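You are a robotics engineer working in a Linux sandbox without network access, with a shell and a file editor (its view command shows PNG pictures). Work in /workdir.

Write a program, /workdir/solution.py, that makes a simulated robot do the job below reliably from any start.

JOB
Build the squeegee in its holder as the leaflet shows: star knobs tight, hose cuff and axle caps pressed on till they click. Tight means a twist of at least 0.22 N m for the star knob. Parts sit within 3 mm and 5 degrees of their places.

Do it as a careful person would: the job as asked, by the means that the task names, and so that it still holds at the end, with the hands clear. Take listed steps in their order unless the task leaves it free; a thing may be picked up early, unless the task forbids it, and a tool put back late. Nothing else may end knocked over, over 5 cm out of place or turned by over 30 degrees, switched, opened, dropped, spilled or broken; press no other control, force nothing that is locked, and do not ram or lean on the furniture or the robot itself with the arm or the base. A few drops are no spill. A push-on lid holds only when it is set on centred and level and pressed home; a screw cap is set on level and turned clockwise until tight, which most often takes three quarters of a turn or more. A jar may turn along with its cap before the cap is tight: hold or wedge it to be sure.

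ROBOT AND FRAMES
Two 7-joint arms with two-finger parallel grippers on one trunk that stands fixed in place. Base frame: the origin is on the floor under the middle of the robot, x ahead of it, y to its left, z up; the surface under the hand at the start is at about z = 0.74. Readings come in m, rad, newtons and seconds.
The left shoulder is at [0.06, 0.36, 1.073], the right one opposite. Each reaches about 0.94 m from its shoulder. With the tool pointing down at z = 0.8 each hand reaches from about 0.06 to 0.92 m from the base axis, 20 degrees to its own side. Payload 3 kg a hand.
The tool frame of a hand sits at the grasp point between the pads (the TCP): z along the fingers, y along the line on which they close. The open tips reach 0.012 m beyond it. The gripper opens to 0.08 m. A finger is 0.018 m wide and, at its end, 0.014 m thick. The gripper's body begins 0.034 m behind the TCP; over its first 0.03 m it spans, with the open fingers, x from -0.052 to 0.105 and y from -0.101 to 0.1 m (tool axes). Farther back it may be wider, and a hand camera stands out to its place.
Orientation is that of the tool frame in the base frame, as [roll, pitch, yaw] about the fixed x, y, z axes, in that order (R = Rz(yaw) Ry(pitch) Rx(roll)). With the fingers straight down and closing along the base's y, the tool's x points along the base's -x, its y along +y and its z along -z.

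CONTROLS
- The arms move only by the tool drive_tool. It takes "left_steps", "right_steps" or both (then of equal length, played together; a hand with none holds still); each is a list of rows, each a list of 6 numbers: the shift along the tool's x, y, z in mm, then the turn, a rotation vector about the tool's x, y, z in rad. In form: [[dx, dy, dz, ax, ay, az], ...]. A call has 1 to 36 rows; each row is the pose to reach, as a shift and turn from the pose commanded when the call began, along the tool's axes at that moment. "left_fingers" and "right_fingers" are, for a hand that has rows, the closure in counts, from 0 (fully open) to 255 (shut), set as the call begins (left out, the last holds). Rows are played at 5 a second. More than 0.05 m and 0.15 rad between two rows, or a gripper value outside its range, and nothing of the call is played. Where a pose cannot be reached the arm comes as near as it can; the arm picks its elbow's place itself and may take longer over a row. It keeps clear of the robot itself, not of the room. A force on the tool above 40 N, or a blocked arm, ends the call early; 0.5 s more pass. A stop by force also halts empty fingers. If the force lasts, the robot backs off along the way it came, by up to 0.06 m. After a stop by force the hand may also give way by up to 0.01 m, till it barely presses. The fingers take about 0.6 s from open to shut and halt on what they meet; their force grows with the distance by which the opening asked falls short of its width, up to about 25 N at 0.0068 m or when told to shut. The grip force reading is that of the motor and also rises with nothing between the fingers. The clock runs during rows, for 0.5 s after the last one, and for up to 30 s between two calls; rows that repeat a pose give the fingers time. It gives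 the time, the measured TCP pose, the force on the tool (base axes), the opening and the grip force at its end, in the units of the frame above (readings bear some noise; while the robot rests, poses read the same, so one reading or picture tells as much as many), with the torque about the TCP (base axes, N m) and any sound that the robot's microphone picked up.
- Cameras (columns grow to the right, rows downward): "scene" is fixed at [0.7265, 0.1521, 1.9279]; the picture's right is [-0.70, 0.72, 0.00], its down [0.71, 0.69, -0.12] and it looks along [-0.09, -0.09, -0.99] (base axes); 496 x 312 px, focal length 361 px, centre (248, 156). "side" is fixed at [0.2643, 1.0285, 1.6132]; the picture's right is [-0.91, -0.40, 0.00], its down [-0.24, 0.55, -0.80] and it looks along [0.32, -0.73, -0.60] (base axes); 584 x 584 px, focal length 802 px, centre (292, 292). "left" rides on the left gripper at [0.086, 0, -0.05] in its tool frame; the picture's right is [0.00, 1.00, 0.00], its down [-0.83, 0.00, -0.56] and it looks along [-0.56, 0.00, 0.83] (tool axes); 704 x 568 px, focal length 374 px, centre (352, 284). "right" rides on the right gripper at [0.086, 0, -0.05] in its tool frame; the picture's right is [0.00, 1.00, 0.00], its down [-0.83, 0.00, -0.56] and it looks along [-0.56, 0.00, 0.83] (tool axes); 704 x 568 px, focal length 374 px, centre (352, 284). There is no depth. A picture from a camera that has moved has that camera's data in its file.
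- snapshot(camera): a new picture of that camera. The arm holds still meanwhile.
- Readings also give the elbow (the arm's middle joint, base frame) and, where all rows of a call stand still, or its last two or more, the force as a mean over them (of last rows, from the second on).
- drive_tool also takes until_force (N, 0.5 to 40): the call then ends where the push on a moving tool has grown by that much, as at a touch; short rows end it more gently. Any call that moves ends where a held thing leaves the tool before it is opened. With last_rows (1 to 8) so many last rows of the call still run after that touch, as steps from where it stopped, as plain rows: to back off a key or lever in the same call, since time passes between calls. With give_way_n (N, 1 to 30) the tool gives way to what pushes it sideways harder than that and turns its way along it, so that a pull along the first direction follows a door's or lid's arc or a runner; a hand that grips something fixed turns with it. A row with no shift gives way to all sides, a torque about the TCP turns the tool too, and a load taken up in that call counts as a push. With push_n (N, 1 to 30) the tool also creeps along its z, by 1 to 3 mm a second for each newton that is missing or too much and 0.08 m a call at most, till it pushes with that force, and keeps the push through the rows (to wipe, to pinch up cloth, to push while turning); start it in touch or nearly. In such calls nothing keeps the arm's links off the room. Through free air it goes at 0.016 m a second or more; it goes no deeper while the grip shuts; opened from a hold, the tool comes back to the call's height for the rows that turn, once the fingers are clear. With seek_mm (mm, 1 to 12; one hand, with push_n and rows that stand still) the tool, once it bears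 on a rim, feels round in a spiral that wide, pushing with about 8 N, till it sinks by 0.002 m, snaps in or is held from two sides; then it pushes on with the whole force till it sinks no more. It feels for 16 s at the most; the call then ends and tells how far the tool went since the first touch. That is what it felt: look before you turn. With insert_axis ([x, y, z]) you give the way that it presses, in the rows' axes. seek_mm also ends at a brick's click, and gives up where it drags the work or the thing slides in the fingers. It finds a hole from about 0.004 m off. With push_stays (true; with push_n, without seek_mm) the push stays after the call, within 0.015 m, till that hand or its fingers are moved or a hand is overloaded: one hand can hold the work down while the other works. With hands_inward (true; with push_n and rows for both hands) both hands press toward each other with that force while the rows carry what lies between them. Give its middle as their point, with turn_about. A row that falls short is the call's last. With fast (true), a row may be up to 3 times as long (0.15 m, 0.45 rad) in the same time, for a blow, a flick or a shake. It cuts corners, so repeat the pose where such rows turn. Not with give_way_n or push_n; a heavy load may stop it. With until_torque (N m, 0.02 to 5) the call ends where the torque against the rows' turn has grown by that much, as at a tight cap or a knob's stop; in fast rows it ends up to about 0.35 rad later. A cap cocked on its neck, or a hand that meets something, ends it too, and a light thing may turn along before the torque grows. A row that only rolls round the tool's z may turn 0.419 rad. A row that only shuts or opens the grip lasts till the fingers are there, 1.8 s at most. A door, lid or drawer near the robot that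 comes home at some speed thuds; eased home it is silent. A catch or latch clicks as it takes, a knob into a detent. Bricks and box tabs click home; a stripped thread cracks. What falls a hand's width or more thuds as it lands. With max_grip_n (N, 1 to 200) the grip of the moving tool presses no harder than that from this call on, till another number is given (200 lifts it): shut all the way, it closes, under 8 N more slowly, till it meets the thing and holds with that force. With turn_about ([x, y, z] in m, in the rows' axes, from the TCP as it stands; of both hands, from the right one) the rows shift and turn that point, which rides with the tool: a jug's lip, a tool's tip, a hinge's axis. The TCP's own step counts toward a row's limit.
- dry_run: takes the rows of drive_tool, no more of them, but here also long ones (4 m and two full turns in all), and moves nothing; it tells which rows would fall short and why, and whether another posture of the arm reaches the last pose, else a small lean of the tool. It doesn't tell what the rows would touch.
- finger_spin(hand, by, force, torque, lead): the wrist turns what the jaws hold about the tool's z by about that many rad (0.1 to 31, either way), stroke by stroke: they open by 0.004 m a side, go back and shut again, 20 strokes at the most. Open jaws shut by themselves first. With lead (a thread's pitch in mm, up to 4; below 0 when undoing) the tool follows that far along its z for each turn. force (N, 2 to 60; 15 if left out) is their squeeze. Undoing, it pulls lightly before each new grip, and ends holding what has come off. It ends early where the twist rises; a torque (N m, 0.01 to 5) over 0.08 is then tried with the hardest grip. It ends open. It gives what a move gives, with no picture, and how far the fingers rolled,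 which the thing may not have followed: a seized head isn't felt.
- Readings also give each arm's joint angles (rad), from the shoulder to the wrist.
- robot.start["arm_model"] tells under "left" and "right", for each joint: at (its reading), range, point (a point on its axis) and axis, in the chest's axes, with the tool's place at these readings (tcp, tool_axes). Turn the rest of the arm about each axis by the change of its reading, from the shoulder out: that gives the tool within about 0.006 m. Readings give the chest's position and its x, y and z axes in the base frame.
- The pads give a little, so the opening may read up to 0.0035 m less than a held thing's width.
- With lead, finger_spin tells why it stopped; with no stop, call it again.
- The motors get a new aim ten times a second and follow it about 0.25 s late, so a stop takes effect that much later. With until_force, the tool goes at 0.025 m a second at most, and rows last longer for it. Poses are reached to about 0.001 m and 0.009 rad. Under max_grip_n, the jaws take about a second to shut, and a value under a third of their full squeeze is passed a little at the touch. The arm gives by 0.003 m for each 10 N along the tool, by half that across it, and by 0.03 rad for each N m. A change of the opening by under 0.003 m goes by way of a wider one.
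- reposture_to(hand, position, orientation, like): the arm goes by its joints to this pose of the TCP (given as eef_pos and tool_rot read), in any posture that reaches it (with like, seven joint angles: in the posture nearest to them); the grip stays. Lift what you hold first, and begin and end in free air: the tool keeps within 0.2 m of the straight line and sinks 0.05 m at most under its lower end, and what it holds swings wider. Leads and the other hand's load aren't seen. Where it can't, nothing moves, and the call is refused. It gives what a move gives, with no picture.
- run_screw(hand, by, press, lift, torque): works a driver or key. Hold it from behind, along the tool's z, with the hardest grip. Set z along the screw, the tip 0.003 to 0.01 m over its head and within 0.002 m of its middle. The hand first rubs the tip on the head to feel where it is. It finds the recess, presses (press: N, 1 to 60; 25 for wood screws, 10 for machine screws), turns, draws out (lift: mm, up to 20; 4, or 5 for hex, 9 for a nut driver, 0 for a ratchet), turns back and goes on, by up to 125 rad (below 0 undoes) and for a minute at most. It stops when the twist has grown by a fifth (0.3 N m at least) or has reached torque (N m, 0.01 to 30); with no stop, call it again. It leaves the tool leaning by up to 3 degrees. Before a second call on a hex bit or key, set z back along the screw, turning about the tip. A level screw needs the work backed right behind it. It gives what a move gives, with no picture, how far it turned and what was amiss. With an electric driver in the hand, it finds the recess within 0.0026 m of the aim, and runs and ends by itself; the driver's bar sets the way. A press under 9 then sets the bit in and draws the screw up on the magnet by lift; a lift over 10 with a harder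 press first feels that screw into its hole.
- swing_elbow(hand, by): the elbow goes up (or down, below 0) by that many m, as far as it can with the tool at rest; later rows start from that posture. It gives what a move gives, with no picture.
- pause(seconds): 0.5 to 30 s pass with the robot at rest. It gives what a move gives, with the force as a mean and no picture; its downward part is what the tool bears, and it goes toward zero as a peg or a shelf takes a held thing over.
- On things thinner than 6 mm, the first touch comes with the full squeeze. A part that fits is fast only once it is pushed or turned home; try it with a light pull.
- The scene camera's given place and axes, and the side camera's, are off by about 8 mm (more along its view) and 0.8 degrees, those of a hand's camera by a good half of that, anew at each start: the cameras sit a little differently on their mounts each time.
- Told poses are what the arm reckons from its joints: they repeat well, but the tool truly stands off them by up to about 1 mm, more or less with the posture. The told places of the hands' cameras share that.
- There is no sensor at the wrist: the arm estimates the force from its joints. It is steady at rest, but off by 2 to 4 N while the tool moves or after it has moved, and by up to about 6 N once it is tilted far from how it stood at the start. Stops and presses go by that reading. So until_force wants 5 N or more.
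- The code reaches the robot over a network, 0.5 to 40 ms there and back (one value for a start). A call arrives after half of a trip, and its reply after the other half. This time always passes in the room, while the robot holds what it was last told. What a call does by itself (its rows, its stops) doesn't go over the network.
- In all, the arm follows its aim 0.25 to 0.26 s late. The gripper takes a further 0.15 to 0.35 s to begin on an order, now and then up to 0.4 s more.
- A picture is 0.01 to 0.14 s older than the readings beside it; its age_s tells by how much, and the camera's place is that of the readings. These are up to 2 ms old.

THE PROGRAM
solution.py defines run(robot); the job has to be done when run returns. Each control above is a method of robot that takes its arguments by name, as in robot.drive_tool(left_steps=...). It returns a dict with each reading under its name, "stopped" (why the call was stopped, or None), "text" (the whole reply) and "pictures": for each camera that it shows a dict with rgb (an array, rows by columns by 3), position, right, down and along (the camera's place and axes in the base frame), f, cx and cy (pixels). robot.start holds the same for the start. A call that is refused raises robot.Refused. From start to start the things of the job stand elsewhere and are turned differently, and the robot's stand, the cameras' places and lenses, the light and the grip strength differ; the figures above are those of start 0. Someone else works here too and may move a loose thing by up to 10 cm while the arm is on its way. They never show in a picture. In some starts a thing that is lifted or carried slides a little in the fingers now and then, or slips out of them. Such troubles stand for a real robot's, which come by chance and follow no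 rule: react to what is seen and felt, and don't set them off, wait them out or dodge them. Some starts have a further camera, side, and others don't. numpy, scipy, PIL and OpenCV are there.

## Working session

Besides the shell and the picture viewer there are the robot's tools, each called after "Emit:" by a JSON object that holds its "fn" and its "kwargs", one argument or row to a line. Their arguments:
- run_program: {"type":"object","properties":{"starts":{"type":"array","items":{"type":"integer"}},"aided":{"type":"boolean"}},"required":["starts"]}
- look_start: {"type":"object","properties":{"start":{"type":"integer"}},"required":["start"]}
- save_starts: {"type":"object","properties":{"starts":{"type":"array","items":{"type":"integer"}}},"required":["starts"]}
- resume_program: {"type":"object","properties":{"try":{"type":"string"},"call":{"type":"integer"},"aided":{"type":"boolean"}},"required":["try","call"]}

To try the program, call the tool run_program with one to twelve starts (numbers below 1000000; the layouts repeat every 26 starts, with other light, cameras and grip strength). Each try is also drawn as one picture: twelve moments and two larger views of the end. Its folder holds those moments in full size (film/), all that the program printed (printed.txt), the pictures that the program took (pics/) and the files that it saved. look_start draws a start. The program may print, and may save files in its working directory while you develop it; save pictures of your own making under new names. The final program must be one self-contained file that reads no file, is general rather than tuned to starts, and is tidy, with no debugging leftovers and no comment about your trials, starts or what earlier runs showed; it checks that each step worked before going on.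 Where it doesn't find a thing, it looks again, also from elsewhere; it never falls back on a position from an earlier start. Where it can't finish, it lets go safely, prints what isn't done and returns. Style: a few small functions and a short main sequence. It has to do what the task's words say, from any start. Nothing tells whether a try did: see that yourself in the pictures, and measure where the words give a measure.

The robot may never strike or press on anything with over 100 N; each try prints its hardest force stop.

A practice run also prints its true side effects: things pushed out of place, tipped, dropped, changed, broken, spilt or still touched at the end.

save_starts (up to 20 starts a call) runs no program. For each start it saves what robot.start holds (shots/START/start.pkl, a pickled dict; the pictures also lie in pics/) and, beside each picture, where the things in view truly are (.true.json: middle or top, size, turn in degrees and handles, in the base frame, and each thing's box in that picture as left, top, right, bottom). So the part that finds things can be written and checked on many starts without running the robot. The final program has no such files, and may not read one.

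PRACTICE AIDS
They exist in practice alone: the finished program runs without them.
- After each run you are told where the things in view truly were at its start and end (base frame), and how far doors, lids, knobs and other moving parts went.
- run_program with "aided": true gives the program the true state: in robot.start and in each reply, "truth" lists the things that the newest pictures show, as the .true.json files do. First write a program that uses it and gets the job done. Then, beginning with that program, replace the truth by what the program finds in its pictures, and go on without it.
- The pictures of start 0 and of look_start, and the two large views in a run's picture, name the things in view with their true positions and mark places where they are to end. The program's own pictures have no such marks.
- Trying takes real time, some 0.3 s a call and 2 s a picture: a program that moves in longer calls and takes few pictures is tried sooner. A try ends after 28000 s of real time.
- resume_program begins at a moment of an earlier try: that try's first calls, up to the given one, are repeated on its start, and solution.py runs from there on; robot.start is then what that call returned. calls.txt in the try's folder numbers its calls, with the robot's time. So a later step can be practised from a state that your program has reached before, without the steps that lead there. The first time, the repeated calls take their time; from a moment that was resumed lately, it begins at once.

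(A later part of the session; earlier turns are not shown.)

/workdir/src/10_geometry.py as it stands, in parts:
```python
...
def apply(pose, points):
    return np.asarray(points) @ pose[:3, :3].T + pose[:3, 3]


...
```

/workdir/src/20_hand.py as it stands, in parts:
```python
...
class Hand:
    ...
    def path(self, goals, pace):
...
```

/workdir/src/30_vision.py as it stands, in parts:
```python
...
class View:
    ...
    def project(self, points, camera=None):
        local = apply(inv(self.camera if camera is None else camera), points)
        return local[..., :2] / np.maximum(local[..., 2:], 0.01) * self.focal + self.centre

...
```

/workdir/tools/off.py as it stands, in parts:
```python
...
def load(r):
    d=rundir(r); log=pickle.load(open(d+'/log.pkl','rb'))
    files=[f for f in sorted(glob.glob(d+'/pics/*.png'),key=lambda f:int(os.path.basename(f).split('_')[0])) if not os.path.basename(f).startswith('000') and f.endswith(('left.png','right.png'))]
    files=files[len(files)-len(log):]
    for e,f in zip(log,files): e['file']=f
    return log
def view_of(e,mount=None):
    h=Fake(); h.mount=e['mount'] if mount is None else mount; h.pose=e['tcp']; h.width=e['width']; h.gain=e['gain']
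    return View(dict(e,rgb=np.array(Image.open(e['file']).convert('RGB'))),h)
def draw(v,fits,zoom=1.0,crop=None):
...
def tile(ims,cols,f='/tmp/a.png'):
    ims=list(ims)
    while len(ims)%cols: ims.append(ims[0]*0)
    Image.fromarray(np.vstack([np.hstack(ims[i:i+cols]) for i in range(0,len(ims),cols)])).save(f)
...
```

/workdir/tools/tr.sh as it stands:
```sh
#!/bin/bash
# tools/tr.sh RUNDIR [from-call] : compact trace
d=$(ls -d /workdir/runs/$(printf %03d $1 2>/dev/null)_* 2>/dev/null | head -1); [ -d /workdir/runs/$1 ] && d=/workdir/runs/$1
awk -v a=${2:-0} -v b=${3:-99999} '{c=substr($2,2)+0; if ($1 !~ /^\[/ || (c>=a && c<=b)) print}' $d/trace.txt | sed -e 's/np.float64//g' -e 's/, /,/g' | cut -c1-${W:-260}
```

Emit:
{"fn": "run_program", "kwargs": {
  "starts": [0,12,30,19,24,25,34,29,9,20,22,32]
}}

```text
start 0: the program ran to its end; ended at 839 s after 423 calls; force stops 0; side effects: none; picture: runs/020_start0/film.png
truly, at the start (base frame, m): notched rubber strip middle [0.657, -0.05, 0.764], turned -90.0 degrees; plain rubber strip middle [0.597, -0.077, 0.764], turned -86.0 degrees; clamp cover middle [0.72, -0.05, 0.744], turned -90.0 degrees; thick washer middle [0.884, 0.318, 0.744], turned 49.0 degrees; thick washer middle [0.691, 0.377, 0.744], turned 38.0 degrees; thick washer middle [0.739, -0.286, 0.744], turned 111.0 degrees; thick washer middle [0.674, -0.349, 0.744], turned 84.0 degrees; flanged bush middle [0.67, 0.206, 0.75], turned 164.0 degrees; bumper wheel middle [0.689, 0.285, 0.748], turned 15.0 degrees; flanged bush middle [0.69, -0.4, 0.75], turned 142.0 degrees; bumper wheel middle [0.717, -0.593, 0.748], turned -27.0 degrees; neck seal middle [0.623, 0.431, 0.744], turned 15.0 degrees; debris grid middle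 [0.785, -0.259, 0.749], turned 41.0 degrees; star knob middle [0.721, 0.207, 0.753], turned -178.0 degrees; star knob middle [0.889, 0.221, 0.753], turned 33.0 degrees; star knob middle [0.765, -0.351, 0.753], turned -51.0 degrees
truly, at the end (base frame, m): notched rubber strip middle [0.838, -0.049, 0.777], turned -90.0 degrees; plain rubber strip middle [0.795, -0.051, 0.777], turned -90.0 degrees; clamp cover middle [0.817, -0.051, 0.805], turned -90.0 degrees; thick washer middle [0.808, 0.009, 0.814], turned 27.0 degrees; thick washer middle [0.82, 0.084, 0.814], turned 17.0 degrees; thick washer middle [0.808, -0.111, 0.814], turned 139.0 degrees; thick washer middle [0.82, -0.186, 0.814], turned 97.0 degrees; flanged bush middle [0.67, 0.206, 0.75], turned 164.0 degrees; bumper wheel middle [0.689, 0.285, 0.748], turned 15.0 degrees; flanged bush middle [0.69, -0.4, 0.75], turned 142.0 degrees; bumper wheel middle [0.717, -0.593, 0.748], turned -27.0 degrees; neck seal middle [0.805, -0.05, 0.814], turned -39.0 degrees; debris grid middle [0.805, -0.05, 0.839], turned 40.0 degrees; star knob middle [0.721, 0.207, 0.753], turned -178.0 degrees; star knob middle [0.889, 0.221, 0.753], turned 33.0 degrees; star knob middle [0.765, -0.351, 0.753], turned -51.0 degrees
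Setback: the neck seal has slid in the fingers.
Setback: the neck seal has slid in the fingers.
Setback: the neck seal has slid in the fingers.
Setback: the neck seal has slid in the fingers.
Setback: the hose cuff did not click.
Setback: the hose cuff did not click.
Setback: the hose cuff did not click.
Setback: the hose cuff did not click.
Setback: the hose cuff did not click.
Setback: the hose cuff did not click.
Setback: the hose cuff did not click.
Setback: the hose cuff did not click.
Not done: hose cuff, flanged bush, flanged bush, bumper wheel, bumper wheel, axle cap, axle cap
real s 1856 cpu 33

start 12: the program ran to its end; ended at 443 s after 243 calls; force stops 0; side effects: none; picture: runs/020_start12/film.png
truly, at the start (base frame, m): notched rubber strip middle [0.707, 0.05, 0.764], turned -90.0 degrees; plain rubber strip middle [0.639, 0.037, 0.764], turned -88.0 degrees; clamp cover middle [0.779, 0.048, 0.744], turned -89.0 degrees; thick washer middle [0.828, 0.319, 0.744], turned -8.0 degrees; thick washer middle [0.834, 0.381, 0.744], turned 23.0 degrees; thick washer middle [0.707, -0.518, 0.744], turned 178.0 degrees; thick washer middle [0.658, -0.407, 0.744], turned -120.0 degrees; flanged bush middle [0.873, 0.446, 0.75], turned -38.0 degrees; bumper wheel middle [0.756, 0.333, 0.748], turned 22.0 degrees; flanged bush middle [0.684, -0.338, 0.75], turned -159.0 degrees; bumper wheel middle [0.881, -0.455, 0.748], turned 100.0 degrees; neck seal middle [0.781, 0.451, 0.744], turned 35.0 degrees; debris grid middle [0.766, -0.303, 0.749], turned -121.0 degrees; star knob middle [0.656, 0.367, 0.753], turned 106.0 degrees; star knob middle [0.664, 0.261, 0.753], turned 71.0 degrees; star knob middle [0.761, -0.197, 0.753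], turned -49.0 degrees
truly, at the end (base frame, m): notched rubber strip middle [0.89, 0.05, 0.777], turned -90.0 degrees; plain rubber strip middle [0.846, 0.051, 0.777], turned -90.0 degrees; clamp cover middle [0.868, 0.05, 0.805], turned -90.0 degrees; thick washer middle [0.859, 0.11, 0.814], turned -23.0 degrees; thick washer middle [0.871, 0.185, 0.814], turned 5.0 degrees; thick washer middle [0.869, -0.085, 0.814], turned -150.0 degrees; thick washer middle [0.858, -0.01, 0.814], turned -93.0 degrees; flanged bush middle [0.873, 0.446, 0.75], turned -38.0 degrees; bumper wheel middle [0.756, 0.333, 0.748], turned 22.0 degrees; flanged bush middle [0.684, -0.338, 0.75], turned -159.0 degrees; bumper wheel middle [0.881, -0.455, 0.748], turned 100.0 degrees; neck seal middle [0.785, 0.367, 0.752], turned -80.0 degrees; debris grid middle [0.855, 0.05, 0.839], turned -98.0 degrees; star knob middle [0.656, 0.367, 0.753], turned 106.0 degrees; star knob middle [0.664, 0.261, 0.753], turned 71.0 degrees; star knob middle [0.761, -0.197, 0.753], turned -49.0 degrees
Setback: the clamp cover has slid in the fingers.
Setback: the neck seal has slid in the fingers.
Setback: the neck seal has slid in the fingers.
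Setback: a neck seal is not where it was.
Setback: a neck seal is not where it was.
Setback: a neck seal is not where it was.
Setback: a neck seal is not where it was.
Setback: a neck seal is not where it was.
Setback: a neck seal is not where it was.
Not done: neck seal, hose cuff, flanged bush, flanged bush, bumper wheel, bumper wheel, axle cap, axle cap
real s 753 cpu 28

start 30: the program ran to its end; ended at 586 s after 312 calls; force stops 0; side effects: none; picture: runs/020_start30/film.png
truly, at the start (base frame, m): notched rubber strip middle [0.7, 0.014, 0.764], turned -90.0 degrees; plain rubber strip middle [0.641, 0.001, 0.764], turned -87.0 degrees; clamp cover middle [0.783, -0.016, 0.744], turned -91.0 degrees; thick washer middle [0.659, 0.331, 0.744], turned 154.0 degrees; thick washer middle [0.692, 0.42, 0.744], turned -151.0 degrees; thick washer middle [0.7, -0.19, 0.744], turned -86.0 degrees; thick washer middle [0.643, -0.333, 0.744], turned 77.0 degrees; flanged bush middle [0.734, 0.277, 0.75], turned -100.0 degrees; bumper wheel middle [0.817, 0.239, 0.748], turned -30.0 degrees; flanged bush middle [0.724, -0.395, 0.75], turned 42.0 degrees; bumper wheel middle [0.723, -0.3, 0.748], turned -126.0 degrees; neck seal middle [0.838, 0.426, 0.744], turned 76.0 degrees; debris grid middle [0.675, -0.408, 0.749], turned 165.0 degrees; star knob middle [0.678, 0.258, 0.753], turned 13.0 degrees; star knob middle [0.842, 0.324, 0.753], turned 118.0 degrees; star knob middle [0.811, -0.385, 0.753], turned -4.0 degrees
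truly, at the end (base frame, m): notched rubber strip middle [0.89, 0.0, 0.777], turned -90.0 degrees; plain rubber strip middle [0.846, 0.0, 0.777], turned -90.0 degrees; clamp cover middle [0.867, 0.0, 0.805], turned -90.0 degrees; thick washer middle [0.857, 0.06, 0.814], turned 136.0 degrees; thick washer middle [0.87, 0.135, 0.814], turned -171.0 degrees; thick washer middle [0.858, -0.059, 0.814], turned -76.0 degrees; thick washer middle [0.871, -0.135, 0.814], turned 90.0 degrees; flanged bush middle [0.734, 0.277, 0.75], turned -100.0 degrees; bumper wheel middle [0.817, 0.239, 0.748], turned -30.0 degrees; flanged bush middle [0.724, -0.395, 0.75], turned 42.0 degrees; bumper wheel middle [0.723, -0.3, 0.748], turned -126.0 degrees; neck seal middle [0.864, 0.261, 0.744], turned -39.0 degrees; debris grid middle [0.855, 0.0, 0.839], turned -161.0 degrees; star knob middle [0.678, 0.258, 0.753], turned 13.0 degrees; star knob middle [0.842, 0.324, 0.753], turned 118.0 degrees; star knob middle [0.811, -0.385, 0.753], turned -4.0 degrees
Setback: the notched rubber strip has slid in the fingers.
Setback: the fingers struck something by the thick washer.
Setback: the neck seal has slid in the fingers.
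Setback: the neck seal has slid in the fingers.
Setback: the neck seal has slid in the fingers.
Setback: the neck seal has slid in the fingers.
Setback: the neck seal has slid in the fingers.
Setback: the neck seal has slid in the fingers.
Setback: the neck seal has slid in the fingers.
Setback: the neck seal has slid in the fingers.
Not done: neck seal, hose cuff, flanged bush, flanged bush, bumper wheel, bumper wheel, axle cap, axle cap
real s 966 cpu 30

start 19: the program ran to its end; ended at 757 s after 375 calls; force stops 0; side effects: none; picture: runs/020_start19/film.png
truly, at the start (base frame, m): notched rubber strip middle [0.707, 0.0, 0.764], turned -90.0 degrees; plain rubber strip middle [0.662, 0.0, 0.764], turned -90.0 degrees; clamp cover middle [0.792, -0.012, 0.744], turned -91.0 degrees; thick washer middle [0.756, 0.204, 0.744], turned -135.0 degrees; thick washer middle [0.838, 0.382, 0.744], turned -62.0 degrees; thick washer middle [0.62, -0.048, 0.744], turned 6.0 degrees; thick washer middle [0.764, -0.339, 0.744], turned -95.0 degrees; flanged bush middle [0.666, 0.257, 0.75], turned -110.0 degrees; bumper wheel middle [0.772, 0.296, 0.748], turned 1.0 degrees; flanged bush middle [0.639, -0.388, 0.75], turned -84.0 degrees; bumper wheel middle [0.697, -0.509, 0.748], turned 20.0 degrees; neck seal middle [0.708, 0.387, 0.744], turned 62.0 degrees; debris grid middle [0.824, -0.441, 0.749], turned 10.0 degrees; star knob middle [0.871, 0.299, 0.753], turned -17.0 degrees; star knob middle [0.896, 0.367, 0.753], turned -139.0 degrees; star knob middle [0.706, -0.38, 0.753], turned 92.0 degrees
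truly, at the end (base frame, m): notched rubber strip middle [0.89, 0.0, 0.777], turned -90.0 degrees; plain rubber strip middle [0.845, 0.001, 0.777], turned -90.0 degrees; clamp cover middle [0.867, 0.0, 0.805], turned -90.0 degrees; thick washer middle [0.857, 0.06, 0.814], turned -143.0 degrees; thick washer middle [0.871, 0.135, 0.814], turned -79.0 degrees; thick washer middle [0.871, -0.136, 0.814], turned -9.0 degrees; thick washer middle [0.859, -0.06, 0.814], turned -76.0 degrees; flanged bush middle [0.666, 0.257, 0.75], turned -110.0 degrees; bumper wheel middle [0.772, 0.296, 0.748], turned 1.0 degrees; flanged bush middle [0.639, -0.388, 0.75], turned -84.0 degrees; bumper wheel middle [0.697, -0.509, 0.748], turned 20.0 degrees; neck seal middle [0.856, 0.0, 0.831], turned -92.0 degrees; debris grid middle [0.855, 0.0, 0.839], turned 40.0 degrees; star knob middle [0.871, 0.299, 0.753], turned -17.0 degrees; star knob middle [0.896, 0.367, 0.753], turned -139.0 degrees; star knob middle [0.706, -0.38, 0.753], turned 92.0 degrees
Setback: the neck seal has slid in the fingers.
Setback: the neck seal has slid in the fingers.
Setback: the neck seal has slid in the fingers.
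Setback: the neck seal has slid in the fingers.
Setback: no neck seal was found.
Setback: no neck seal was found.
Setback: no neck seal was found.
Setback: no neck seal was found.
Not done: neck seal, hose cuff, flanged bush, flanged bush, bumper wheel, bumper wheel, axle cap, axle cap
real s 1108 cpu 59

start 24: the program ran to its end; ended at 807 s after 403 calls; force stops 0; side effects: none; picture: runs/020_start24/film.png
truly, at the start (base frame, m): notched rubber strip middle [0.707, 0.15, 0.764], turned -90.0 degrees; plain rubber strip middle [0.662, 0.15, 0.764], turned -90.0 degrees; clamp cover middle [0.781, 0.159, 0.744], turned -91.0 degrees; thick washer middle [0.848, 0.434, 0.744], turned 48.0 degrees; thick washer middle [0.689, 0.493, 0.744], turned 114.0 degrees; thick washer middle [0.75, -0.268, 0.744], turned -10.0 degrees; thick washer middle [0.691, -0.163, 0.744], turned -100.0 degrees; flanged bush middle [0.643, 0.382, 0.75], turned 138.0 degrees; bumper wheel middle [0.92, 0.462, 0.748], turned 21.0 degrees; flanged bush middle [0.657, -0.3, 0.75], turned -23.0 degrees; bumper wheel middle [0.762, -0.16, 0.748], turned -82.0 degrees; neck seal middle [0.793, 0.431, 0.744], turned -93.0 degrees; debris grid middle [0.63, -0.157, 0.749], turned -29.0 degrees; star knob middle [0.718, 0.38, 0.753], turned -75.0 degrees; star knob middle [0.75, 0.598, 0.753], turned 168.0 degrees; star knob middle [0.71, -0.073, 0.753], turned 20.0 degrees
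truly, at the end (base frame, m): notched rubber strip middle [0.89, 0.149, 0.777], turned -90.0 degrees; plain rubber strip middle [0.845, 0.15, 0.777], turned -90.0 degrees; clamp cover middle [0.867, 0.15, 0.805], turned -90.0 degrees; thick washer middle [0.859, 0.21, 0.814], turned 47.0 degrees; thick washer middle [0.871, 0.285, 0.814], turned 96.0 degrees; thick washer middle [0.871, 0.015, 0.814], turned 23.0 degrees; thick washer middle [0.858, 0.089, 0.814], turned -79.0 degrees; flanged bush middle [0.643, 0.382, 0.75], turned 138.0 degrees; bumper wheel middle [0.92, 0.462, 0.748], turned 21.0 degrees; flanged bush middle [0.657, -0.3, 0.75], turned -23.0 degrees; bumper wheel middle [0.762, -0.16, 0.748], turned -82.0 degrees; neck seal middle [0.855, 0.15, 0.829], turned -48.0 degrees; debris grid middle [0.855, 0.149, 0.839], turned -2.0 degrees; star knob middle [0.718, 0.38, 0.753], turned -75.0 degrees; star knob middle [0.75, 0.598, 0.753], turned 168.0 degrees; star knob middle [0.71, -0.073, 0.753], turned 20.0 degrees
Setback: the neck seal has slid in the fingers.
Setback: no neck seal was found.
Setback: no neck seal was found.
Setback: no neck seal was found.
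Setback: no neck seal was found.
Setback: no neck seal was found.
Setback: no neck seal was found.
Setback: no neck seal was found.
Not done: neck seal, hose cuff, flanged bush, flanged bush, bumper wheel, bumper wheel, axle cap, axle cap
real s 1226 cpu 77

start 25: the program ran to its end; ended at 361 s after 186 calls; force stops 1, the hardest at 40 N; side effects: none; picture: runs/020_start25/film.png
truly, at the start (base frame, m): notched rubber strip middle [0.657, 0.0, 0.764], turned -90.0 degrees; plain rubber strip middle [0.59, 0.021, 0.764], turned -90.0 degrees; clamp cover middle [0.72, 0.0, 0.744], turned -90.0 degrees; thick washer middle [0.857, 0.245, 0.744], turned 33.0 degrees; thick washer middle [0.62, 0.241, 0.744], turned -126.0 degrees; thick washer middle [0.633, -0.457, 0.744], turned -81.0 degrees; thick washer middle [0.809, -0.221, 0.744], turned 62.0 degrees; flanged bush middle [0.804, 0.434, 0.75], turned -172.0 degrees; bumper wheel middle [0.654, 0.336, 0.748], turned 139.0 degrees; flanged bush middle [0.844, -0.379, 0.75], turned -23.0 degrees; bumper wheel middle [0.868, -0.295, 0.748], turned -115.0 degrees; neck seal middle [0.864, 0.335, 0.744], turned -93.0 degrees; debris grid middle [0.724, -0.411, 0.749], turned -132.0 degrees; star knob middle [0.707, 0.213, 0.753], turned 144.0 degrees; star knob middle [0.77, 0.232, 0.753], turned 79.0 degrees; star knob middle [0.861, -0.085, 0.753], turned 147.0 degrees
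truly, at the end (base frame, m): notched rubber strip middle [0.84, 0.0, 0.777], turned -90.0 degrees; plain rubber strip middle [0.795, 0.0, 0.777], turned -90.0 degrees; clamp cover middle [0.817, 0.0, 0.805], turned -90.0 degrees; thick washer middle [0.82, 0.134, 0.814], turned 101.0 degrees; thick washer middle [0.808, 0.06, 0.814], turned -135.0 degrees; thick washer middle [0.633, -0.457, 0.744], turned -81.0 degrees; thick washer middle [0.809, -0.221, 0.744], turned 62.0 degrees; flanged bush middle [0.804, 0.434, 0.75], turned -172.0 degrees; bumper wheel middle [0.654, 0.336, 0.748], turned 139.0 degrees; flanged bush middle [0.844, -0.379, 0.75], turned -23.0 degrees; bumper wheel middle [0.868, -0.295, 0.748], turned -115.0 degrees; neck seal middle [0.864, 0.335, 0.744], turned -93.0 degrees; debris grid middle [0.724, -0.411, 0.749], turned -132.0 degrees; star knob middle [0.707, 0.213, 0.753], turned 144.0 degrees; star knob middle [0.77, 0.232, 0.753], turned 79.0 degrees; star knob middle [0.861, -0.085, 0.753], turned 147.0 degrees
Setback: the left hand was stopped: stopped in row 7 (left hand): the held thing left the tool; the commanded pose is now the measured one.
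Setback: the clamp cover has slid in the fingers.
Setback: a thick washer is not where it was.
Setback: a thick washer is not where it was.
Setback: a thick washer is not where it was.
Setback: a thick washer is not where it was.
Setback: a thick washer is not where it was.
Setback: a thick washer is not where it was.
Setback: a thick washer is not where it was.
Setback: the right hand was stopped: stopped in row 12 (right hand): the force on the tool passed its limit at 40 N (the readings are from after the stop); the commanded pose is now the measured one.
Not done: thick washer, thick washer, star knob, star knob, star knob, star knob, debris grid, neck seal, hose cuff, flanged bush, flanged bush, bumper wheel, bumper wheel, axle cap, axle cap
real s 569 cpu 29

start 34: the program ran to its end; ended at 869 s after 400 calls; force stops 1, the hardest at 40 N; side effects: none; picture: runs/020_start34/film.png
truly, at the start (base frame, m): notched rubber strip middle [0.657, -0.05, 0.764], turned -90.0 degrees; plain rubber strip middle [0.603, -0.059, 0.764], turned -93.0 degrees; clamp cover middle [0.72, -0.05, 0.744], turned -90.0 degrees; thick washer middle [0.831, 0.163, 0.744], turned 10.0 degrees; thick washer middle [0.755, 0.2, 0.744], turned -72.0 degrees; thick washer middle [0.592, -0.362, 0.744], turned 88.0 degrees; thick washer middle [0.827, -0.522, 0.744], turned 89.0 degrees; flanged bush middle [0.595, 0.199, 0.75], turned -64.0 degrees; bumper wheel middle [0.847, 0.342, 0.748], turned 179.0 degrees; flanged bush middle [0.913, -0.354, 0.75], turned 101.0 degrees; bumper wheel middle [0.661, -0.295, 0.748], turned 57.0 degrees; neck seal middle [0.911, 0.142, 0.744], turned -5.0 degrees; debris grid middle [0.735, -0.273, 0.749],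 turned -172.0 degrees; star knob middle [0.74, 0.256, 0.753], turned -106.0 degrees; star knob middle [0.663, 0.196, 0.753], turned -9.0 degrees; star knob middle [0.835, -0.46, 0.753], turned 138.0 degrees
truly, at the end (base frame, m): notched rubber strip middle [0.839, -0.051, 0.777], turned -90.0 degrees; plain rubber strip middle [0.796, -0.052, 0.777], turned -90.0 degrees; clamp cover middle [0.817, -0.05, 0.805], turned -90.0 degrees; thick washer middle [0.831, 0.163, 0.744], turned 10.0 degrees; thick washer middle [0.821, 0.085, 0.814], turned -98.0 degrees; thick washer middle [0.808, 0.01, 0.814], turned 116.0 degrees; thick washer middle [0.808, -0.11, 0.814], turned 121.0 degrees; flanged bush middle [0.595, 0.199, 0.75], turned -64.0 degrees; bumper wheel middle [0.847, 0.342, 0.748], turned 179.0 degrees; flanged bush middle [0.913, -0.354, 0.75], turned 101.0 degrees; bumper wheel middle [0.661, -0.295, 0.748], turned 57.0 degrees; neck seal middle [0.911, 0.142, 0.744], turned -5.0 degrees; debris grid middle [0.735, -0.273, 0.749], turned -172.0 degrees; star knob middle [0.74, 0.256, 0.753], turned -106.0 degrees; star knob middle [0.663, 0.196, 0.753], turned -9.0 degrees; star knob middle [0.835, -0.46, 0.753], turned 138.0 degrees
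Setback: a thick washer is not where it was.
Setback: a thick washer is not where it was.
Setback: the left hand was stopped: stopped in row 21 (left hand): the force on the tool passed its limit at 40 N (the readings are from after the stop); the commanded pose is now the measured one.
Setback: no thick washer was found.
Setback: no thick washer was found.
Setback: no thick washer was found.
Setback: a thick washer is not where it was.
Setback: no thick washer was found.
Setback: a thick washer is not where it was.
Not done: thick washer, star knob, star knob, star knob, star knob, debris grid, neck seal, hose cuff, flanged bush, flanged bush, bumper wheel, bumper wheel, axle cap, axle cap
real s 1193 cpu 63

start 29: the program ran to its end; ended at 560 s after 309 calls; force stops 0; side effects: none; picture: runs/020_start29/film.png
truly, at the start (base frame, m): notched rubber strip middle [0.657, 0.1, 0.764], turned -90.0 degrees; plain rubber strip middle [0.612, 0.1, 0.764], turned -90.0 degrees; clamp cover middle [0.736, 0.115, 0.744], turned -90.0 degrees; thick washer middle [0.565, 0.209, 0.744], turned 2.0 degrees; thick washer middle [0.728, 0.344, 0.744], turned 105.0 degrees; thick washer middle [0.616, -0.223, 0.744], turned -87.0 degrees; thick washer middle [0.565, 0.023, 0.744], turned 123.0 degrees; flanged bush middle [0.639, 0.404, 0.75], turned -17.0 degrees; bumper wheel middle [0.636, 0.475, 0.748], turned 63.0 degrees; flanged bush middle [0.917, -0.152, 0.75], turned -53.0 degrees; bumper wheel middle [0.738, -0.157, 0.748], turned 79.0 degrees; neck seal middle [0.755, 0.494, 0.744], turned 173.0 degrees; debris grid middle [0.675, -0.272, 0.749], turned 45.0 degrees; star knob middle [0.834, 0.427, 0.753], turned 42.0 degrees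; star knob middle [0.618, 0.342, 0.753], turned 58.0 degrees; star knob middle [0.658, -0.141, 0.753], turned 110.0 degrees
truly, at the end (base frame, m): notched rubber strip middle [0.839, 0.1, 0.777], turned -90.0 degrees; plain rubber strip middle [0.796, 0.101, 0.777], turned -90.0 degrees; clamp cover middle [0.817, 0.1, 0.805], turned -90.0 degrees; thick washer middle [0.809, 0.16, 0.814], turned 4.0 degrees; thick washer middle [0.821, 0.235, 0.814], turned 97.0 degrees; thick washer middle [0.822, -0.036, 0.814], turned -77.0 degrees; thick washer middle [0.809, 0.04, 0.814], turned 133.0 degrees; flanged bush middle [0.639, 0.404, 0.75], turned -17.0 degrees; bumper wheel middle [0.636, 0.475, 0.748], turned 63.0 degrees; flanged bush middle [0.917, -0.152, 0.75], turned -53.0 degrees; bumper wheel middle [0.738, -0.157, 0.748], turned 79.0 degrees; neck seal middle [0.793, 0.142, 0.822], turned 164.0 degrees; debris grid middle [0.805, 0.1, 0.839], turned 69.0 degrees; star knob middle [0.834, 0.427, 0.753], turned 42.0 degrees; star knob middle [0.618, 0.342, 0.753], turned 58.0 degrees; star knob middle [0.658, -0.141, 0.753], turned 110.0 degrees
Setback: the neck seal has slid in the fingers.
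Setback: the neck seal has slid in the fingers.
Setback: the neck seal has slid in the fingers.
Setback: the neck seal has slid in the fingers.
Setback: the neck seal has slid in the fingers.
Setback: the neck seal has slid in the fingers.
Setback: the neck seal has slid in the fingers.
Setback: no neck seal was found.
Not done: neck seal, hose cuff, flanged bush, flanged bush, bumper wheel, bumper wheel, axle cap, axle cap
real s 851 cpu 32

start 9: the program ran to its end; ended at 735 s after 381 calls; force stops 4, the hardest at 43 N; side effects: none; picture: runs/020_start9/film.png
truly, at the start (base frame, m): notched rubber strip middle [0.657, 0.05, 0.764], turned -90.0 degrees; plain rubber strip middle [0.612, 0.05, 0.764], turned -90.0 degrees; clamp cover middle [0.72, 0.05, 0.744], turned -90.0 degrees; thick washer middle [0.771, 0.346, 0.744], turned 119.0 degrees; thick washer middle [0.611, 0.365, 0.744], turned -86.0 degrees; thick washer middle [0.565, -0.105, 0.744], turned -48.0 degrees; thick washer middle [0.587, -0.176, 0.744], turned -15.0 degrees; flanged bush middle [0.837, 0.543, 0.75], turned 48.0 degrees; bumper wheel middle [0.602, 0.521, 0.748], turned -24.0 degrees; flanged bush middle [0.802, -0.179, 0.75], turned -68.0 degrees; bumper wheel middle [0.616, -0.297, 0.748], turned 73.0 degrees; neck seal middle [0.726, 0.462, 0.744], turned 85.0 degrees; debris grid middle [0.842, -0.25, 0.749], turned 95.0 degrees; star knob middle [0.939, 0.343, 0.753], turned -49.0 degrees; star knob middle [0.688, 0.276, 0.753], turned -32.0 degrees; star knob middle [0.697, -0.156, 0.753], turned -85.0 degrees
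truly, at the end (base frame, m): notched rubber strip middle [0.84, 0.049, 0.777], turned -90.0 degrees; plain rubber strip middle [0.795, 0.051, 0.777], turned -90.0 degrees; clamp cover middle [0.817, 0.05, 0.805], turned -90.0 degrees; thick washer middle [0.808, 0.109, 0.814], turned 99.0 degrees; thick washer middle [0.82, 0.185, 0.814], turned -100.0 degrees; thick washer middle [0.807, -0.011, 0.814], turned -31.0 degrees; thick washer middle [0.82, -0.085, 0.814], turned -13.0 degrees; flanged bush middle [0.837, 0.543, 0.75], turned 48.0 degrees; bumper wheel middle [0.602, 0.521, 0.748], turned -24.0 degrees; flanged bush middle [0.802, -0.179, 0.75], turned -68.0 degrees; bumper wheel middle [0.616, -0.297, 0.748], turned 73.0 degrees; neck seal middle [0.804, 0.05, 0.814], turned -175.0 degrees; debris grid middle [0.805, 0.05, 0.839], turned 117.0 degrees; star knob middle [0.939, 0.343, 0.753], turned -49.0 degrees; star knob middle [0.688, 0.276, 0.753], turned -32.0 degrees; star knob middle [0.697, -0.156, 0.753], turned -85.0 degrees
Setback: the neck seal has slid in the fingers.
Setback: the hose cuff did not click.
Setback: the hose cuff did not click.
Setback: the hose cuff did not click.
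Setback: the hose cuff did not click.
Setback: the hose cuff did not click.
Setback: the hose cuff did not click.
Setback: the hose cuff did not click.
Setback: the hose cuff did not click.
Not done: hose cuff, flanged bush, flanged bush, bumper wheel, bumper wheel, axle cap, axle cap
real s 1643 cpu 30

start 20: the program ran to its end; ended at 223 s after 109 calls; force stops 0; side effects: none; picture: runs/020_start20/film.png
truly, at the start (base frame, m): notched rubber strip middle [0.657, 0.05, 0.764], turned -90.0 degrees; plain rubber strip middle [0.612, 0.05, 0.764], turned -90.0 degrees; clamp cover middle [0.732, 0.097, 0.744], turned -91.0 degrees; thick washer middle [0.564, 0.071, 0.744], turned 113.0 degrees; thick washer middle [0.73, 0.457, 0.744], turned 158.0 degrees; thick washer middle [0.831, -0.235, 0.744], turned 62.0 degrees; thick washer middle [0.769, -0.121, 0.744], turned 128.0 degrees; flanged bush middle [0.658, 0.291, 0.75], turned 158.0 degrees; bumper wheel middle [0.866, 0.323, 0.748], turned 94.0 degrees; flanged bush middle [0.596, -0.394, 0.75], turned -109.0 degrees; bumper wheel middle [0.634, -0.282, 0.748], turned -148.0 degrees; neck seal middle [0.707, 0.356, 0.744], turned 47.0 degrees; debris grid middle [0.654, -0.39, 0.749], turned -110.0 degrees; star knob middle [0.935, 0.394, 0.753], turned 62.0 degrees; star knob middle [0.604, 0.548, 0.753], turned -3.0 degrees; star knob middle [0.927, -0.262, 0.753], turned 121.0 degrees
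truly, at the end (base frame, m): notched rubber strip middle [0.608, 0.068, 0.764], turned -91.0 degrees; plain rubber strip middle [0.795, 0.052, 0.777], turned -90.0 degrees; clamp cover middle [0.732, 0.097, 0.744], turned -91.0 degrees; thick washer middle [0.564, 0.071, 0.744], turned 113.0 degrees; thick washer middle [0.73, 0.457, 0.744], turned 158.0 degrees; thick washer middle [0.831, -0.235, 0.744], turned 62.0 degrees; thick washer middle [0.769, -0.121, 0.744], turned 128.0 degrees; flanged bush middle [0.658, 0.291, 0.75], turned 158.0 degrees; bumper wheel middle [0.866, 0.323, 0.748], turned 94.0 degrees; flanged bush middle [0.596, -0.394, 0.75], turned -109.0 degrees; bumper wheel middle [0.634, -0.282, 0.748], turned -148.0 degrees; neck seal middle [0.707, 0.356, 0.744], turned 47.0 degrees; debris grid middle [0.654, -0.39, 0.749], turned -110.0 degrees; star knob middle [0.935, 0.394, 0.753], turned 62.0 degrees; star knob middle [0.604, 0.548, 0.753], turned -3.0 degrees; star knob middle [0.927, -0.262, 0.753], turned 121.0 degrees
Setback: the fingers struck the notched rubber strip.
Setback: the fingers struck the notched rubber strip.
Setback: the fingers struck the notched rubber strip.
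Setback: the fingers struck the notched rubber strip.
Setback: the fingers struck the notched rubber strip.
Setback: the fingers struck the notched rubber strip.
Setback: the fingers struck the notched rubber strip.
Setback: the fingers struck the notched rubber strip.
Not done: notched rubber strip, clamp cover, thick washer, thick washer, thick washer, thick washer, star knob, star knob, star knob, star knob, debris grid, neck seal, hose cuff, flanged bush, flanged bush, bumper wheel, bumper wheel, axle cap, axle cap
real s 313 cpu 19

start 22: the program ran to its end; ended at 697 s after 347 calls; force stops 6, the hardest at 45 N; side effects: none; picture: runs/020_start22/film.png
truly, at the start (base frame, m): notched rubber strip middle [0.657, 0.1, 0.764], turned -90.0 degrees; plain rubber strip middle [0.612, 0.1, 0.764], turned -90.0 degrees; clamp cover middle [0.73, 0.084, 0.744], turned -89.0 degrees; thick washer middle [0.841, 0.321, 0.744], turned -154.0 degrees; thick washer middle [0.774, 0.499, 0.744], turned -112.0 degrees; thick washer middle [0.57, 0.028, 0.744], turned 89.0 degrees; thick washer middle [0.604, -0.178, 0.744], turned 99.0 degrees; flanged bush middle [0.929, 0.392, 0.75], turned 171.0 degrees; bumper wheel middle [0.713, 0.369, 0.748], turned -76.0 degrees; flanged bush middle [0.801, -0.197, 0.75], turned 26.0 degrees; bumper wheel middle [0.703, -0.149, 0.748], turned 37.0 degrees; neck seal middle [0.674, 0.451, 0.744], turned 154.0 degrees; debris grid middle [0.743, -0.214, 0.749], turned 177.0 degrees; star knob middle [0.608, 0.433, 0.753], turned -94.0 degrees; star knob middle [0.878, 0.48, 0.753], turned 85.0 degrees; star knob middle [0.611, -0.241, 0.753], turned -94.0 degrees
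truly, at the end (base frame, m): notched rubber strip middle [0.836, 0.1, 0.784], turned -93.0 degrees; plain rubber strip middle [0.791, 0.102, 0.784], turned -92.0 degrees; clamp cover middle [0.813, 0.102, 0.813], turned -93.0 degrees; thick washer middle [0.841, 0.321, 0.744], turned -154.0 degrees; thick washer middle [0.823, 0.236, 0.812], turned -135.0 degrees; thick washer middle [0.807, 0.162, 0.818], turned 105.0 degrees; thick washer middle [0.802, 0.043, 0.826], turned 119.0 degrees; flanged bush middle [0.929, 0.392, 0.75], turned 171.0 degrees; bumper wheel middle [0.713, 0.369, 0.748], turned -76.0 degrees; flanged bush middle [0.801, -0.197, 0.75], turned 26.0 degrees; bumper wheel middle [0.703, -0.149, 0.748], turned 37.0 degrees; neck seal middle [0.674, 0.451, 0.744], turned 154.0 degrees; debris grid middle [0.743, -0.214, 0.749], turned 177.0 degrees; star knob middle [0.608, 0.433, 0.753], turned -94.0 degrees; star knob middle [0.878, 0.48, 0.753], turned 85.0 degrees; star knob middle [0.611, -0.241, 0.753], turned -94.0 degrees
Setback: the cover lies too near the body.
Setback: the left hand was stopped: stopped in row 8 (left hand): the force on the tool passed its limit at 45 N (the readings are from after the stop); the commanded pose is now the measured one.
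Setback: the left hand was stopped: stopped in row 20 (left hand): the force on the tool passed its limit at 40 N (the readings are from after the stop); the commanded pose is now the measured one.
Setback: a thick washer is not where it was.
Setback: the left hand was stopped: stopped in row 7 (left hand): the force on the tool passed its limit at 44 N (the readings are from after the stop); the commanded pose is now the measured one.
Setback: the left hand was stopped: stopped in row 2 (left hand): the force on the tool passed its limit at 42 N (the readings are from after the stop); the commanded pose is now the measured one.
Setback: a thick washer is not where it was.
Setback: the left hand was stopped: stopped in row 3 (left hand): the force on the tool passed its limit at 45 N (the readings are from after the stop); the commanded pose is now the measured one.
Setback: a thick washer is not where it was.
Setback: the left hand was stopped: stopped in row 2 (left hand): the force on the tool passed its limit at 45 N (the readings are from after the stop); the commanded pose is now the measured one.
Not done: thick washer, star knob, star knob, star knob, star knob, debris grid, neck seal, hose cuff, flanged bush, flanged bush, bumper wheel, bumper wheel, axle cap, axle cap
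real s 1041 cpu 66

start 32: the program ran to its end; ended at 338 s after 195 calls; force stops 1, the hardest at 40 N; side effects: none; picture: runs/020_start32/film.png
truly, at the start (base frame, m): notched rubber strip middle [0.657, -0.05, 0.764], turned -90.0 degrees; plain rubber strip middle [0.595, -0.014, 0.764], turned -87.0 degrees; clamp cover middle [0.738, -0.101, 0.744], turned -87.0 degrees; thick washer middle [0.873, 0.298, 0.744], turned 22.0 degrees; thick washer middle [0.691, 0.285, 0.744], turned 141.0 degrees; thick washer middle [0.696, -0.309, 0.744], turned -10.0 degrees; thick washer middle [0.889, -0.301, 0.744], turned -24.0 degrees; flanged bush middle [0.668, 0.398, 0.75], turned -179.0 degrees; bumper wheel middle [0.809, 0.215, 0.748], turned 153.0 degrees; flanged bush middle [0.599, -0.241, 0.75], turned -167.0 degrees; bumper wheel middle [0.84, -0.428, 0.748], turned 111.0 degrees; neck seal middle [0.606, 0.41, 0.744], turned 139.0 degrees; debris grid middle [0.645, -0.26, 0.749], turned -139.0 degrees; star knob middle [0.828, 0.395, 0.753], turned -174.0 degrees; star knob middle [0.692, 0.223, 0.753], turned -19.0 degrees; star knob middle [0.662, -0.403, 0.753], turned 35.0 degrees
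truly, at the end (base frame, m): notched rubber strip middle [0.839, -0.052, 0.777], turned -90.0 degrees; plain rubber strip middle [0.795, -0.049, 0.777], turned -90.0 degrees; clamp cover middle [0.817, -0.051, 0.805], turned -90.0 degrees; thick washer middle [0.82, 0.085, 0.814], turned 6.0 degrees; thick washer middle [0.808, 0.01, 0.814], turned 122.0 degrees; thick washer middle [0.696, -0.309, 0.744], turned -10.0 degrees; thick washer middle [0.889, -0.301, 0.744], turned -24.0 degrees; flanged bush middle [0.668, 0.398, 0.75], turned -179.0 degrees; bumper wheel middle [0.809, 0.215, 0.748], turned 153.0 degrees; flanged bush middle [0.599, -0.241, 0.75], turned -167.0 degrees; bumper wheel middle [0.84, -0.428, 0.748], turned 111.0 degrees; neck seal middle [0.606, 0.41, 0.744], turned 139.0 degrees; debris grid middle [0.637, -0.262, 0.749], turned -140.0 degrees; star knob middle [0.828, 0.395, 0.753], turned -174.0 degrees; star knob middle [0.692, 0.223, 0.753], turned -19.0 degrees; star knob middle [0.662, -0.403, 0.753], turned 35.0 degrees
Setback: the fingers struck something by the thick washer.
Setback: the fingers struck something by the thick washer.
Setback: the fingers struck something by the thick washer.
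Setback: the fingers struck something by the thick washer.
Setback: the fingers struck something by the thick washer.
Setback: the fingers struck something by the thick washer.
Setback: the fingers struck something by the thick washer.
Setback: the fingers struck something by the thick washer.
Not done: thick washer, thick washer, star knob, star knob, star knob, star knob, debris grid, neck seal, hose cuff, flanged bush, flanged bush, bumper wheel, bumper wheel, axle cap, axle cap
real s 570 cpu 25
```

```bash
cd /workdir
for s in 0 12 30 19 24 29 9; do echo == $s; grep -E "HELD neck|ONBODY is_seated (neck|debris)" runs/020_start$s/trace.txt | cut -c1-120 | head -6; done; n=$(grep -m1 "STEP 12" runs/020_start0/trace.txt | cut -d' ' -f2 | tr -d c); W=200 tools/tr.sh 020_start0 $n $((n+15))
```

```text
== 0
[290 c158 v39 536] ONBODY is_seated debris grid 0.31 [0.2, -0.3, 1.1, 1.1, 3.8, 45.1]
[307 c166 v41 556] HELD neck seal 0.0 [-0.0, -0.0, 0.0, -0.0, 0.0, 0.0]
[336 c182 v44 590] HELD neck seal 0.39 [-1.1, 0.6, 1.6, -0.3, -23.0, -2.6]
[366 c198 v47 637] HELD neck seal 0.39 [-1.1, 0.8, 1.8, -0.7, -18.6, -4.1]
[399 c216 v51 686] HELD neck seal 0.44 [-1.5, 0.7, 1.7, -0.6, -19.9, -1.9]
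[429 c232 v54 722] HELD neck seal 0.45 [-0.9, 0.4, 2.0, -0.4, -27.8, 0.0]
== 12
[320 c173 v42 594] ONBODY is_seated debris grid 0.38 [0.5, -0.2, 3.1, 1.8, 3.5, -27.9]
[338 c182 v44 616] HELD neck seal 0.57 [-1.2, 0.6, 1.6, 0.3, -51.3, 5.2]
[366 c198 v47 658] HELD neck seal 0.0 [-0.0, -0.0, 0.0, 0.0, 0.0, -0.0]
== 30
[346 c186 v44 653] ONBODY is_seated debris grid 0.47 [2.2, -1.1, 5.1, 7.0, 14.8, -16.1]
[365 c195 v46 677] HELD neck seal 0.0 [0.0, -0.0, -0.0, -0.0, 0.0, -0.0]
[393 c210 v49 711] HELD neck seal 0.27 [-1.1, -0.2, 0.8, 0.3, -8.0, 1.2]
[422 c226 v52 748] HELD neck seal 0.33 [-0.9, 0.1, 0.6, 0.1, -8.7, -2.4]
[452 c242 v55 790] HELD neck seal 0.27 [-1.0, -0.1, 0.7, 0.4, -7.6, 2.2]
[480 c257 v58 832] HELD neck seal 0.21 [-1.0, 0.0, 0.7, 0.0, -6.9, 1.9]
== 19
[307 c168 v41 577] ONBODY is_seated debris grid 0.28 [1.2, 0.6, 4.8, -3.4, 9.8, -10.7]
[324 c177 v43 597] HELD neck seal 0.22 [-1.6, -0.3, 1.4, 0.4, -1.9, 3.3]
[353 c193 v46 635] HELD neck seal 0.33 [-1.1, 0.3, 1.4, -0.4, -8.2, -2.5]
[380 c208 v49 676] HELD neck seal 0.12 [-1.9, 0.2, 3.7, -0.3, 1.8, -1.0]
[408 c223 v52 712] HELD neck seal 0.31 [-2.3, -0.0, 2.6, -0.1, -5.8, -2.5]
== 24
[300 c163 v40 629] ONBODY is_seated debris grid 0.45 [0.4, -0.5, 0.9, 1.0, 4.1, -21.9]
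[312 c171 v42 644] HELD neck seal 0.48 [-1.7, 0.0, 2.7, 0.1, -27.7, -0.6]
== 29
[287 c162 v41 523] ONBODY is_seated debris grid 0.75 [1.9, -0.3, 4.1, 1.4, 12.5, 10.1]
[309 c171 v43 552] HELD neck seal 0.0 [0.0, -0.0, 0.0, -0.0, -0.0, 0.0]
[338 c187 v46 584] HELD neck seal 0.0 [-0.0, 0.0, -0.0, 0.0, 0.0, 0.0]
[367 c203 v49 617] HELD neck seal 0.72 [-3.1, -0.0, 2.7, 0.5, -64.2, -0.5]
[394 c219 v52 655] HELD neck seal 0.61 [-2.0, -0.1, 2.3, -0.6, -54.9, -1.5]
[422 c235 v55 694] HELD neck seal 0.65 [-3.2, 0.2, 2.7, -0.4, -62.5, -1.3]
== 9
[276 c157 v39 499] ONBODY is_seated debris grid 0.26 [1.2, 0.3, 4.8, -3.8, 9.3, 11.9]
[294 c166 v41 524] HELD neck seal 0.0 [-0.0, -0.0, 0.0, 0.0, -0.0, 0.0]
[339 c190 v47 579] HELD neck seal 0.53 [-0.8, -0.0, 1.1, -0.5, -3.7, -3.9]
[348 c195 v48 599] ONBODY is_seated neck seal 0.84 [-0.3, 0.2, 1.0, -3.7, -0.7, -6.0]
[290 c158 v39 536] ONBODY is_seated debris grid 0.31 [0.2,-0.3,1.1,1.1,3.8,45.1]
[290 c158 v39 536] STEP 12 neck seal
[290 c158 v39 536] MARK before 12 neck seal 158
[290 c158 v39 536] PLAN neck seal [0.621 0.43 ] 0.31 left 0.3
[290 c158 v39 536] PLAN neck seal [0.621 0.43 ] 0.31 left 0.3
[294 c159 v39 540] r travel>go 16   p [0.5102,-0.4604,1.0193] miss [0.3,-0.3,-0.7,2.0,-3.5,3.3] F [0.4,0.9,0.6] T [-0.23,-0.03,0.09] w 0.0272 0.1 
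[297 c160 v39 542] l travel>go 10 w>0.0610  p [0.6198,0.4303,0.8009] miss [-0.3,-0.0,-0.2,4.2,1.5,0.3] F [0.2,-0.1,0.7] T [0.0,0.04,-0.08] w 0.0605 0.0 
[298 c162 v40 545] l trim>go 3 w>0.0610  p [0.6209,0.4306,0.7662] miss [-0.3,0.0,0.1,-1.5,-0.2,0.3] F [-0.5,-0.4,1.3] T [0.08,0.03,0.03] w 0.0605 0.0 
[299 c163 v40 546] l pick_round>feel 4  {'until_force': 6} p [0.6208,0.4308,0.7562] miss [-0.4,0.2,0.1,-1.5,-0.2,0.3] F [-0.5,0.4,1.4] T [0.02,0.09,0.07] w 0.0605 0.1 
[301 c164 v40 548] l take>grip 1 w>0.0415 {'max_grip_n': 200} p [0.6207,0.4309,0.7556] miss [-0.5,0.3,-0.5,-1.5,-0.2,0.3] F [0.4,0.0,2.1] T [0.06,0.16,0.12] w 0.0422 1.5 
[307 c165 v40 554] l travel>go 24   p [0.8032,-0.0494,0.8747] miss [-0.4,0.2,-0.0,1.1,-1.1,-0.1] F [0.6,0.2,1.0] T [-0.01,0.2,-0.02] w 0.0411 0.0 
[307 c166 v41 556] HELD neck seal 0.0 [-0.0,-0.0,0.0,-0.0,0.0,0.0]
[307 c166 v41 556] PRINT Setback: the neck seal has slid in the fingers.
[308 c167 v41 557] l put_back>feel 4  {'until_force': 30} p [0.803,-0.0496,0.8845] miss [-0.6,0.0,-0.2,1.1,-1.1,-0.1] F [0.1,1.0,-0.5] T [-0.1,-0.02,-0.14] w 0.0411 0.0 
[310 c168 v41 558] l put_back>feel 5  {'until_force': 15} p [0.8032,-0.0496,0.8998] miss [-0.4,0.0,-0.2,1.1,-1.1,-0.1] F [-0.3,0.5,0.4] T [0.03,0.14,-0.19] w 0.0411 0.1 
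[316 c169 v41 564] l travel>go 28   p [0.6202,0.4307,0.7762] miss [-1.0,0.1,0.1,-0.4,-0.0,-3.3] F [0.4,0.7,0.6] T [0.07,0.14,-0.08] w 0.0411 0.1 
[318 c170 v41 566] l put_back>feel 11  {'until_force': 6} p [0.6204,0.4306,0.7621] miss [-0.8,0.0,5.5,-0.4,-0.0,-3.3] F [-0.7,1.6,2.1] T [-0.2,0.01,0.08] w 0.0411 0.1 stopped in row 9 (left hand): the
[319 c171 v41 567] l let_go>grip 1 w>0.0491 {'max_grip_n': 200} p [0.6204,0.4306,0.7621] miss [0.0,0.0,0.0,0.0,-0.0,0.0] F [-0.1,1.5,1.8] T [-0.15,0.08,0.13] w 0.0493 0.0 
[321 c172 v41 568] l let_go>go 4   p [0.6204,0.4309,0.812] miss [0.0,0.3,-0.1,0.0,-0.0,-0.0] F [-0.1,1.2,0.4] T [-0.12,0.05,-0.09] w 0.0493 0.1 
[323 c173 v41 570] l travel>go 8 w>0.0800  p [0.5592,0.4302,0.9404] miss [0.8,-0.2,-0.0,-1.5,2.0,-0.6] F [-0.1,-0.3,0.5] T [0.09,0.11,0.03] w 0.0799 0.0 
```

```bash
cd /workdir && cat > /tmp/w.py <<'E'
import sys; sys.path.insert(0,'/workdir/tools')
from off import *
ims=[]
for r,i in (('0',44),('30',49),('19',46),('29',49),('9',47),('9',48),('30',44),('19',41)):
    log=load('/workdir/runs/020_start'+r); e=log[i]; v=view_of(e)
    n,g,p,s=[f for f in e['fits'] if f[0]!='body'][0]
    c=v.project(apply(p,[0,0,0.004 if 'seal' in n else .015]))
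    im=draw(v,[(n,p)],1.3 if e['tag']=='bring' else 2.2,(*c,330)); cv2.putText(im,f"{r} {i} w{e['width']}",(4,16),0,0.5,(255,0,255),2); ims.append(im)
tile(ims,4)
E
python3 /tmp/w.py; for s in 0 12 30 19 24 29 9; do grep -A1 "w>0.0415" runs/020_start$s/trace.txt | grep -oE " w 0[.0-9]+ [.0-9]+" | tr '\n' ' '; echo; done
```

```text
 w 0.0422 1.5  w 0.0411 0.0  w 0.0411 0.9  w 0.0411 0.6  w 0.0411 0.6  w 0.0411 0.6  w 0.0411 0.6  w 0.0411 0.1  w 0.0411 0.7  w 0.0411 0.9 
 w 0.0414 0.1  w 0.0414 0.2  w 0.0412 1.7  w 0.041 0.0 
 w 0.0421 1.3  w 0.0411 0.0  w 0.0413 1.1  w 0.0413 0.8  w 0.0413 0.3  w 0.0413 0.9  w 0.0413 0.7  w 0.0411 0.8  w 0.0413 0.7  w 0.0413 0.1  w 0.0413 0.5  w 0.0413 1.0  w 0.0413 0.9  w 0.0413 0.9  w 0.0413 0.4  w 0.0411 0.1 
 w 0.0412 0.4  w 0.0412 0.6  w 0.0413 0.8  w 0.0413 0.4  w 0.0413 1.5  w 0.0413 0.2  w 0.0413 1.2  w 0.0413 1.2 
 w 0.0416 1.1  w 0.0413 1.0 
 w 0.0418 0.6  w 0.0413 0.1  w 0.0414 1.5  w 0.041 0.1  w 0.0413 0.5  w 0.0413 0.7  w 0.0413 0.9  w 0.0413 1.1  w 0.0413 0.8  w 0.0413 0.7  w 0.0411 0.3  w 0.041 0.0  w 0.0413 1.5  w 0.041 0.0 
 w 0.0428 3.4  w 0.0418 0.1  w 0.0418 0.8  w 0.0418 0.7 
```

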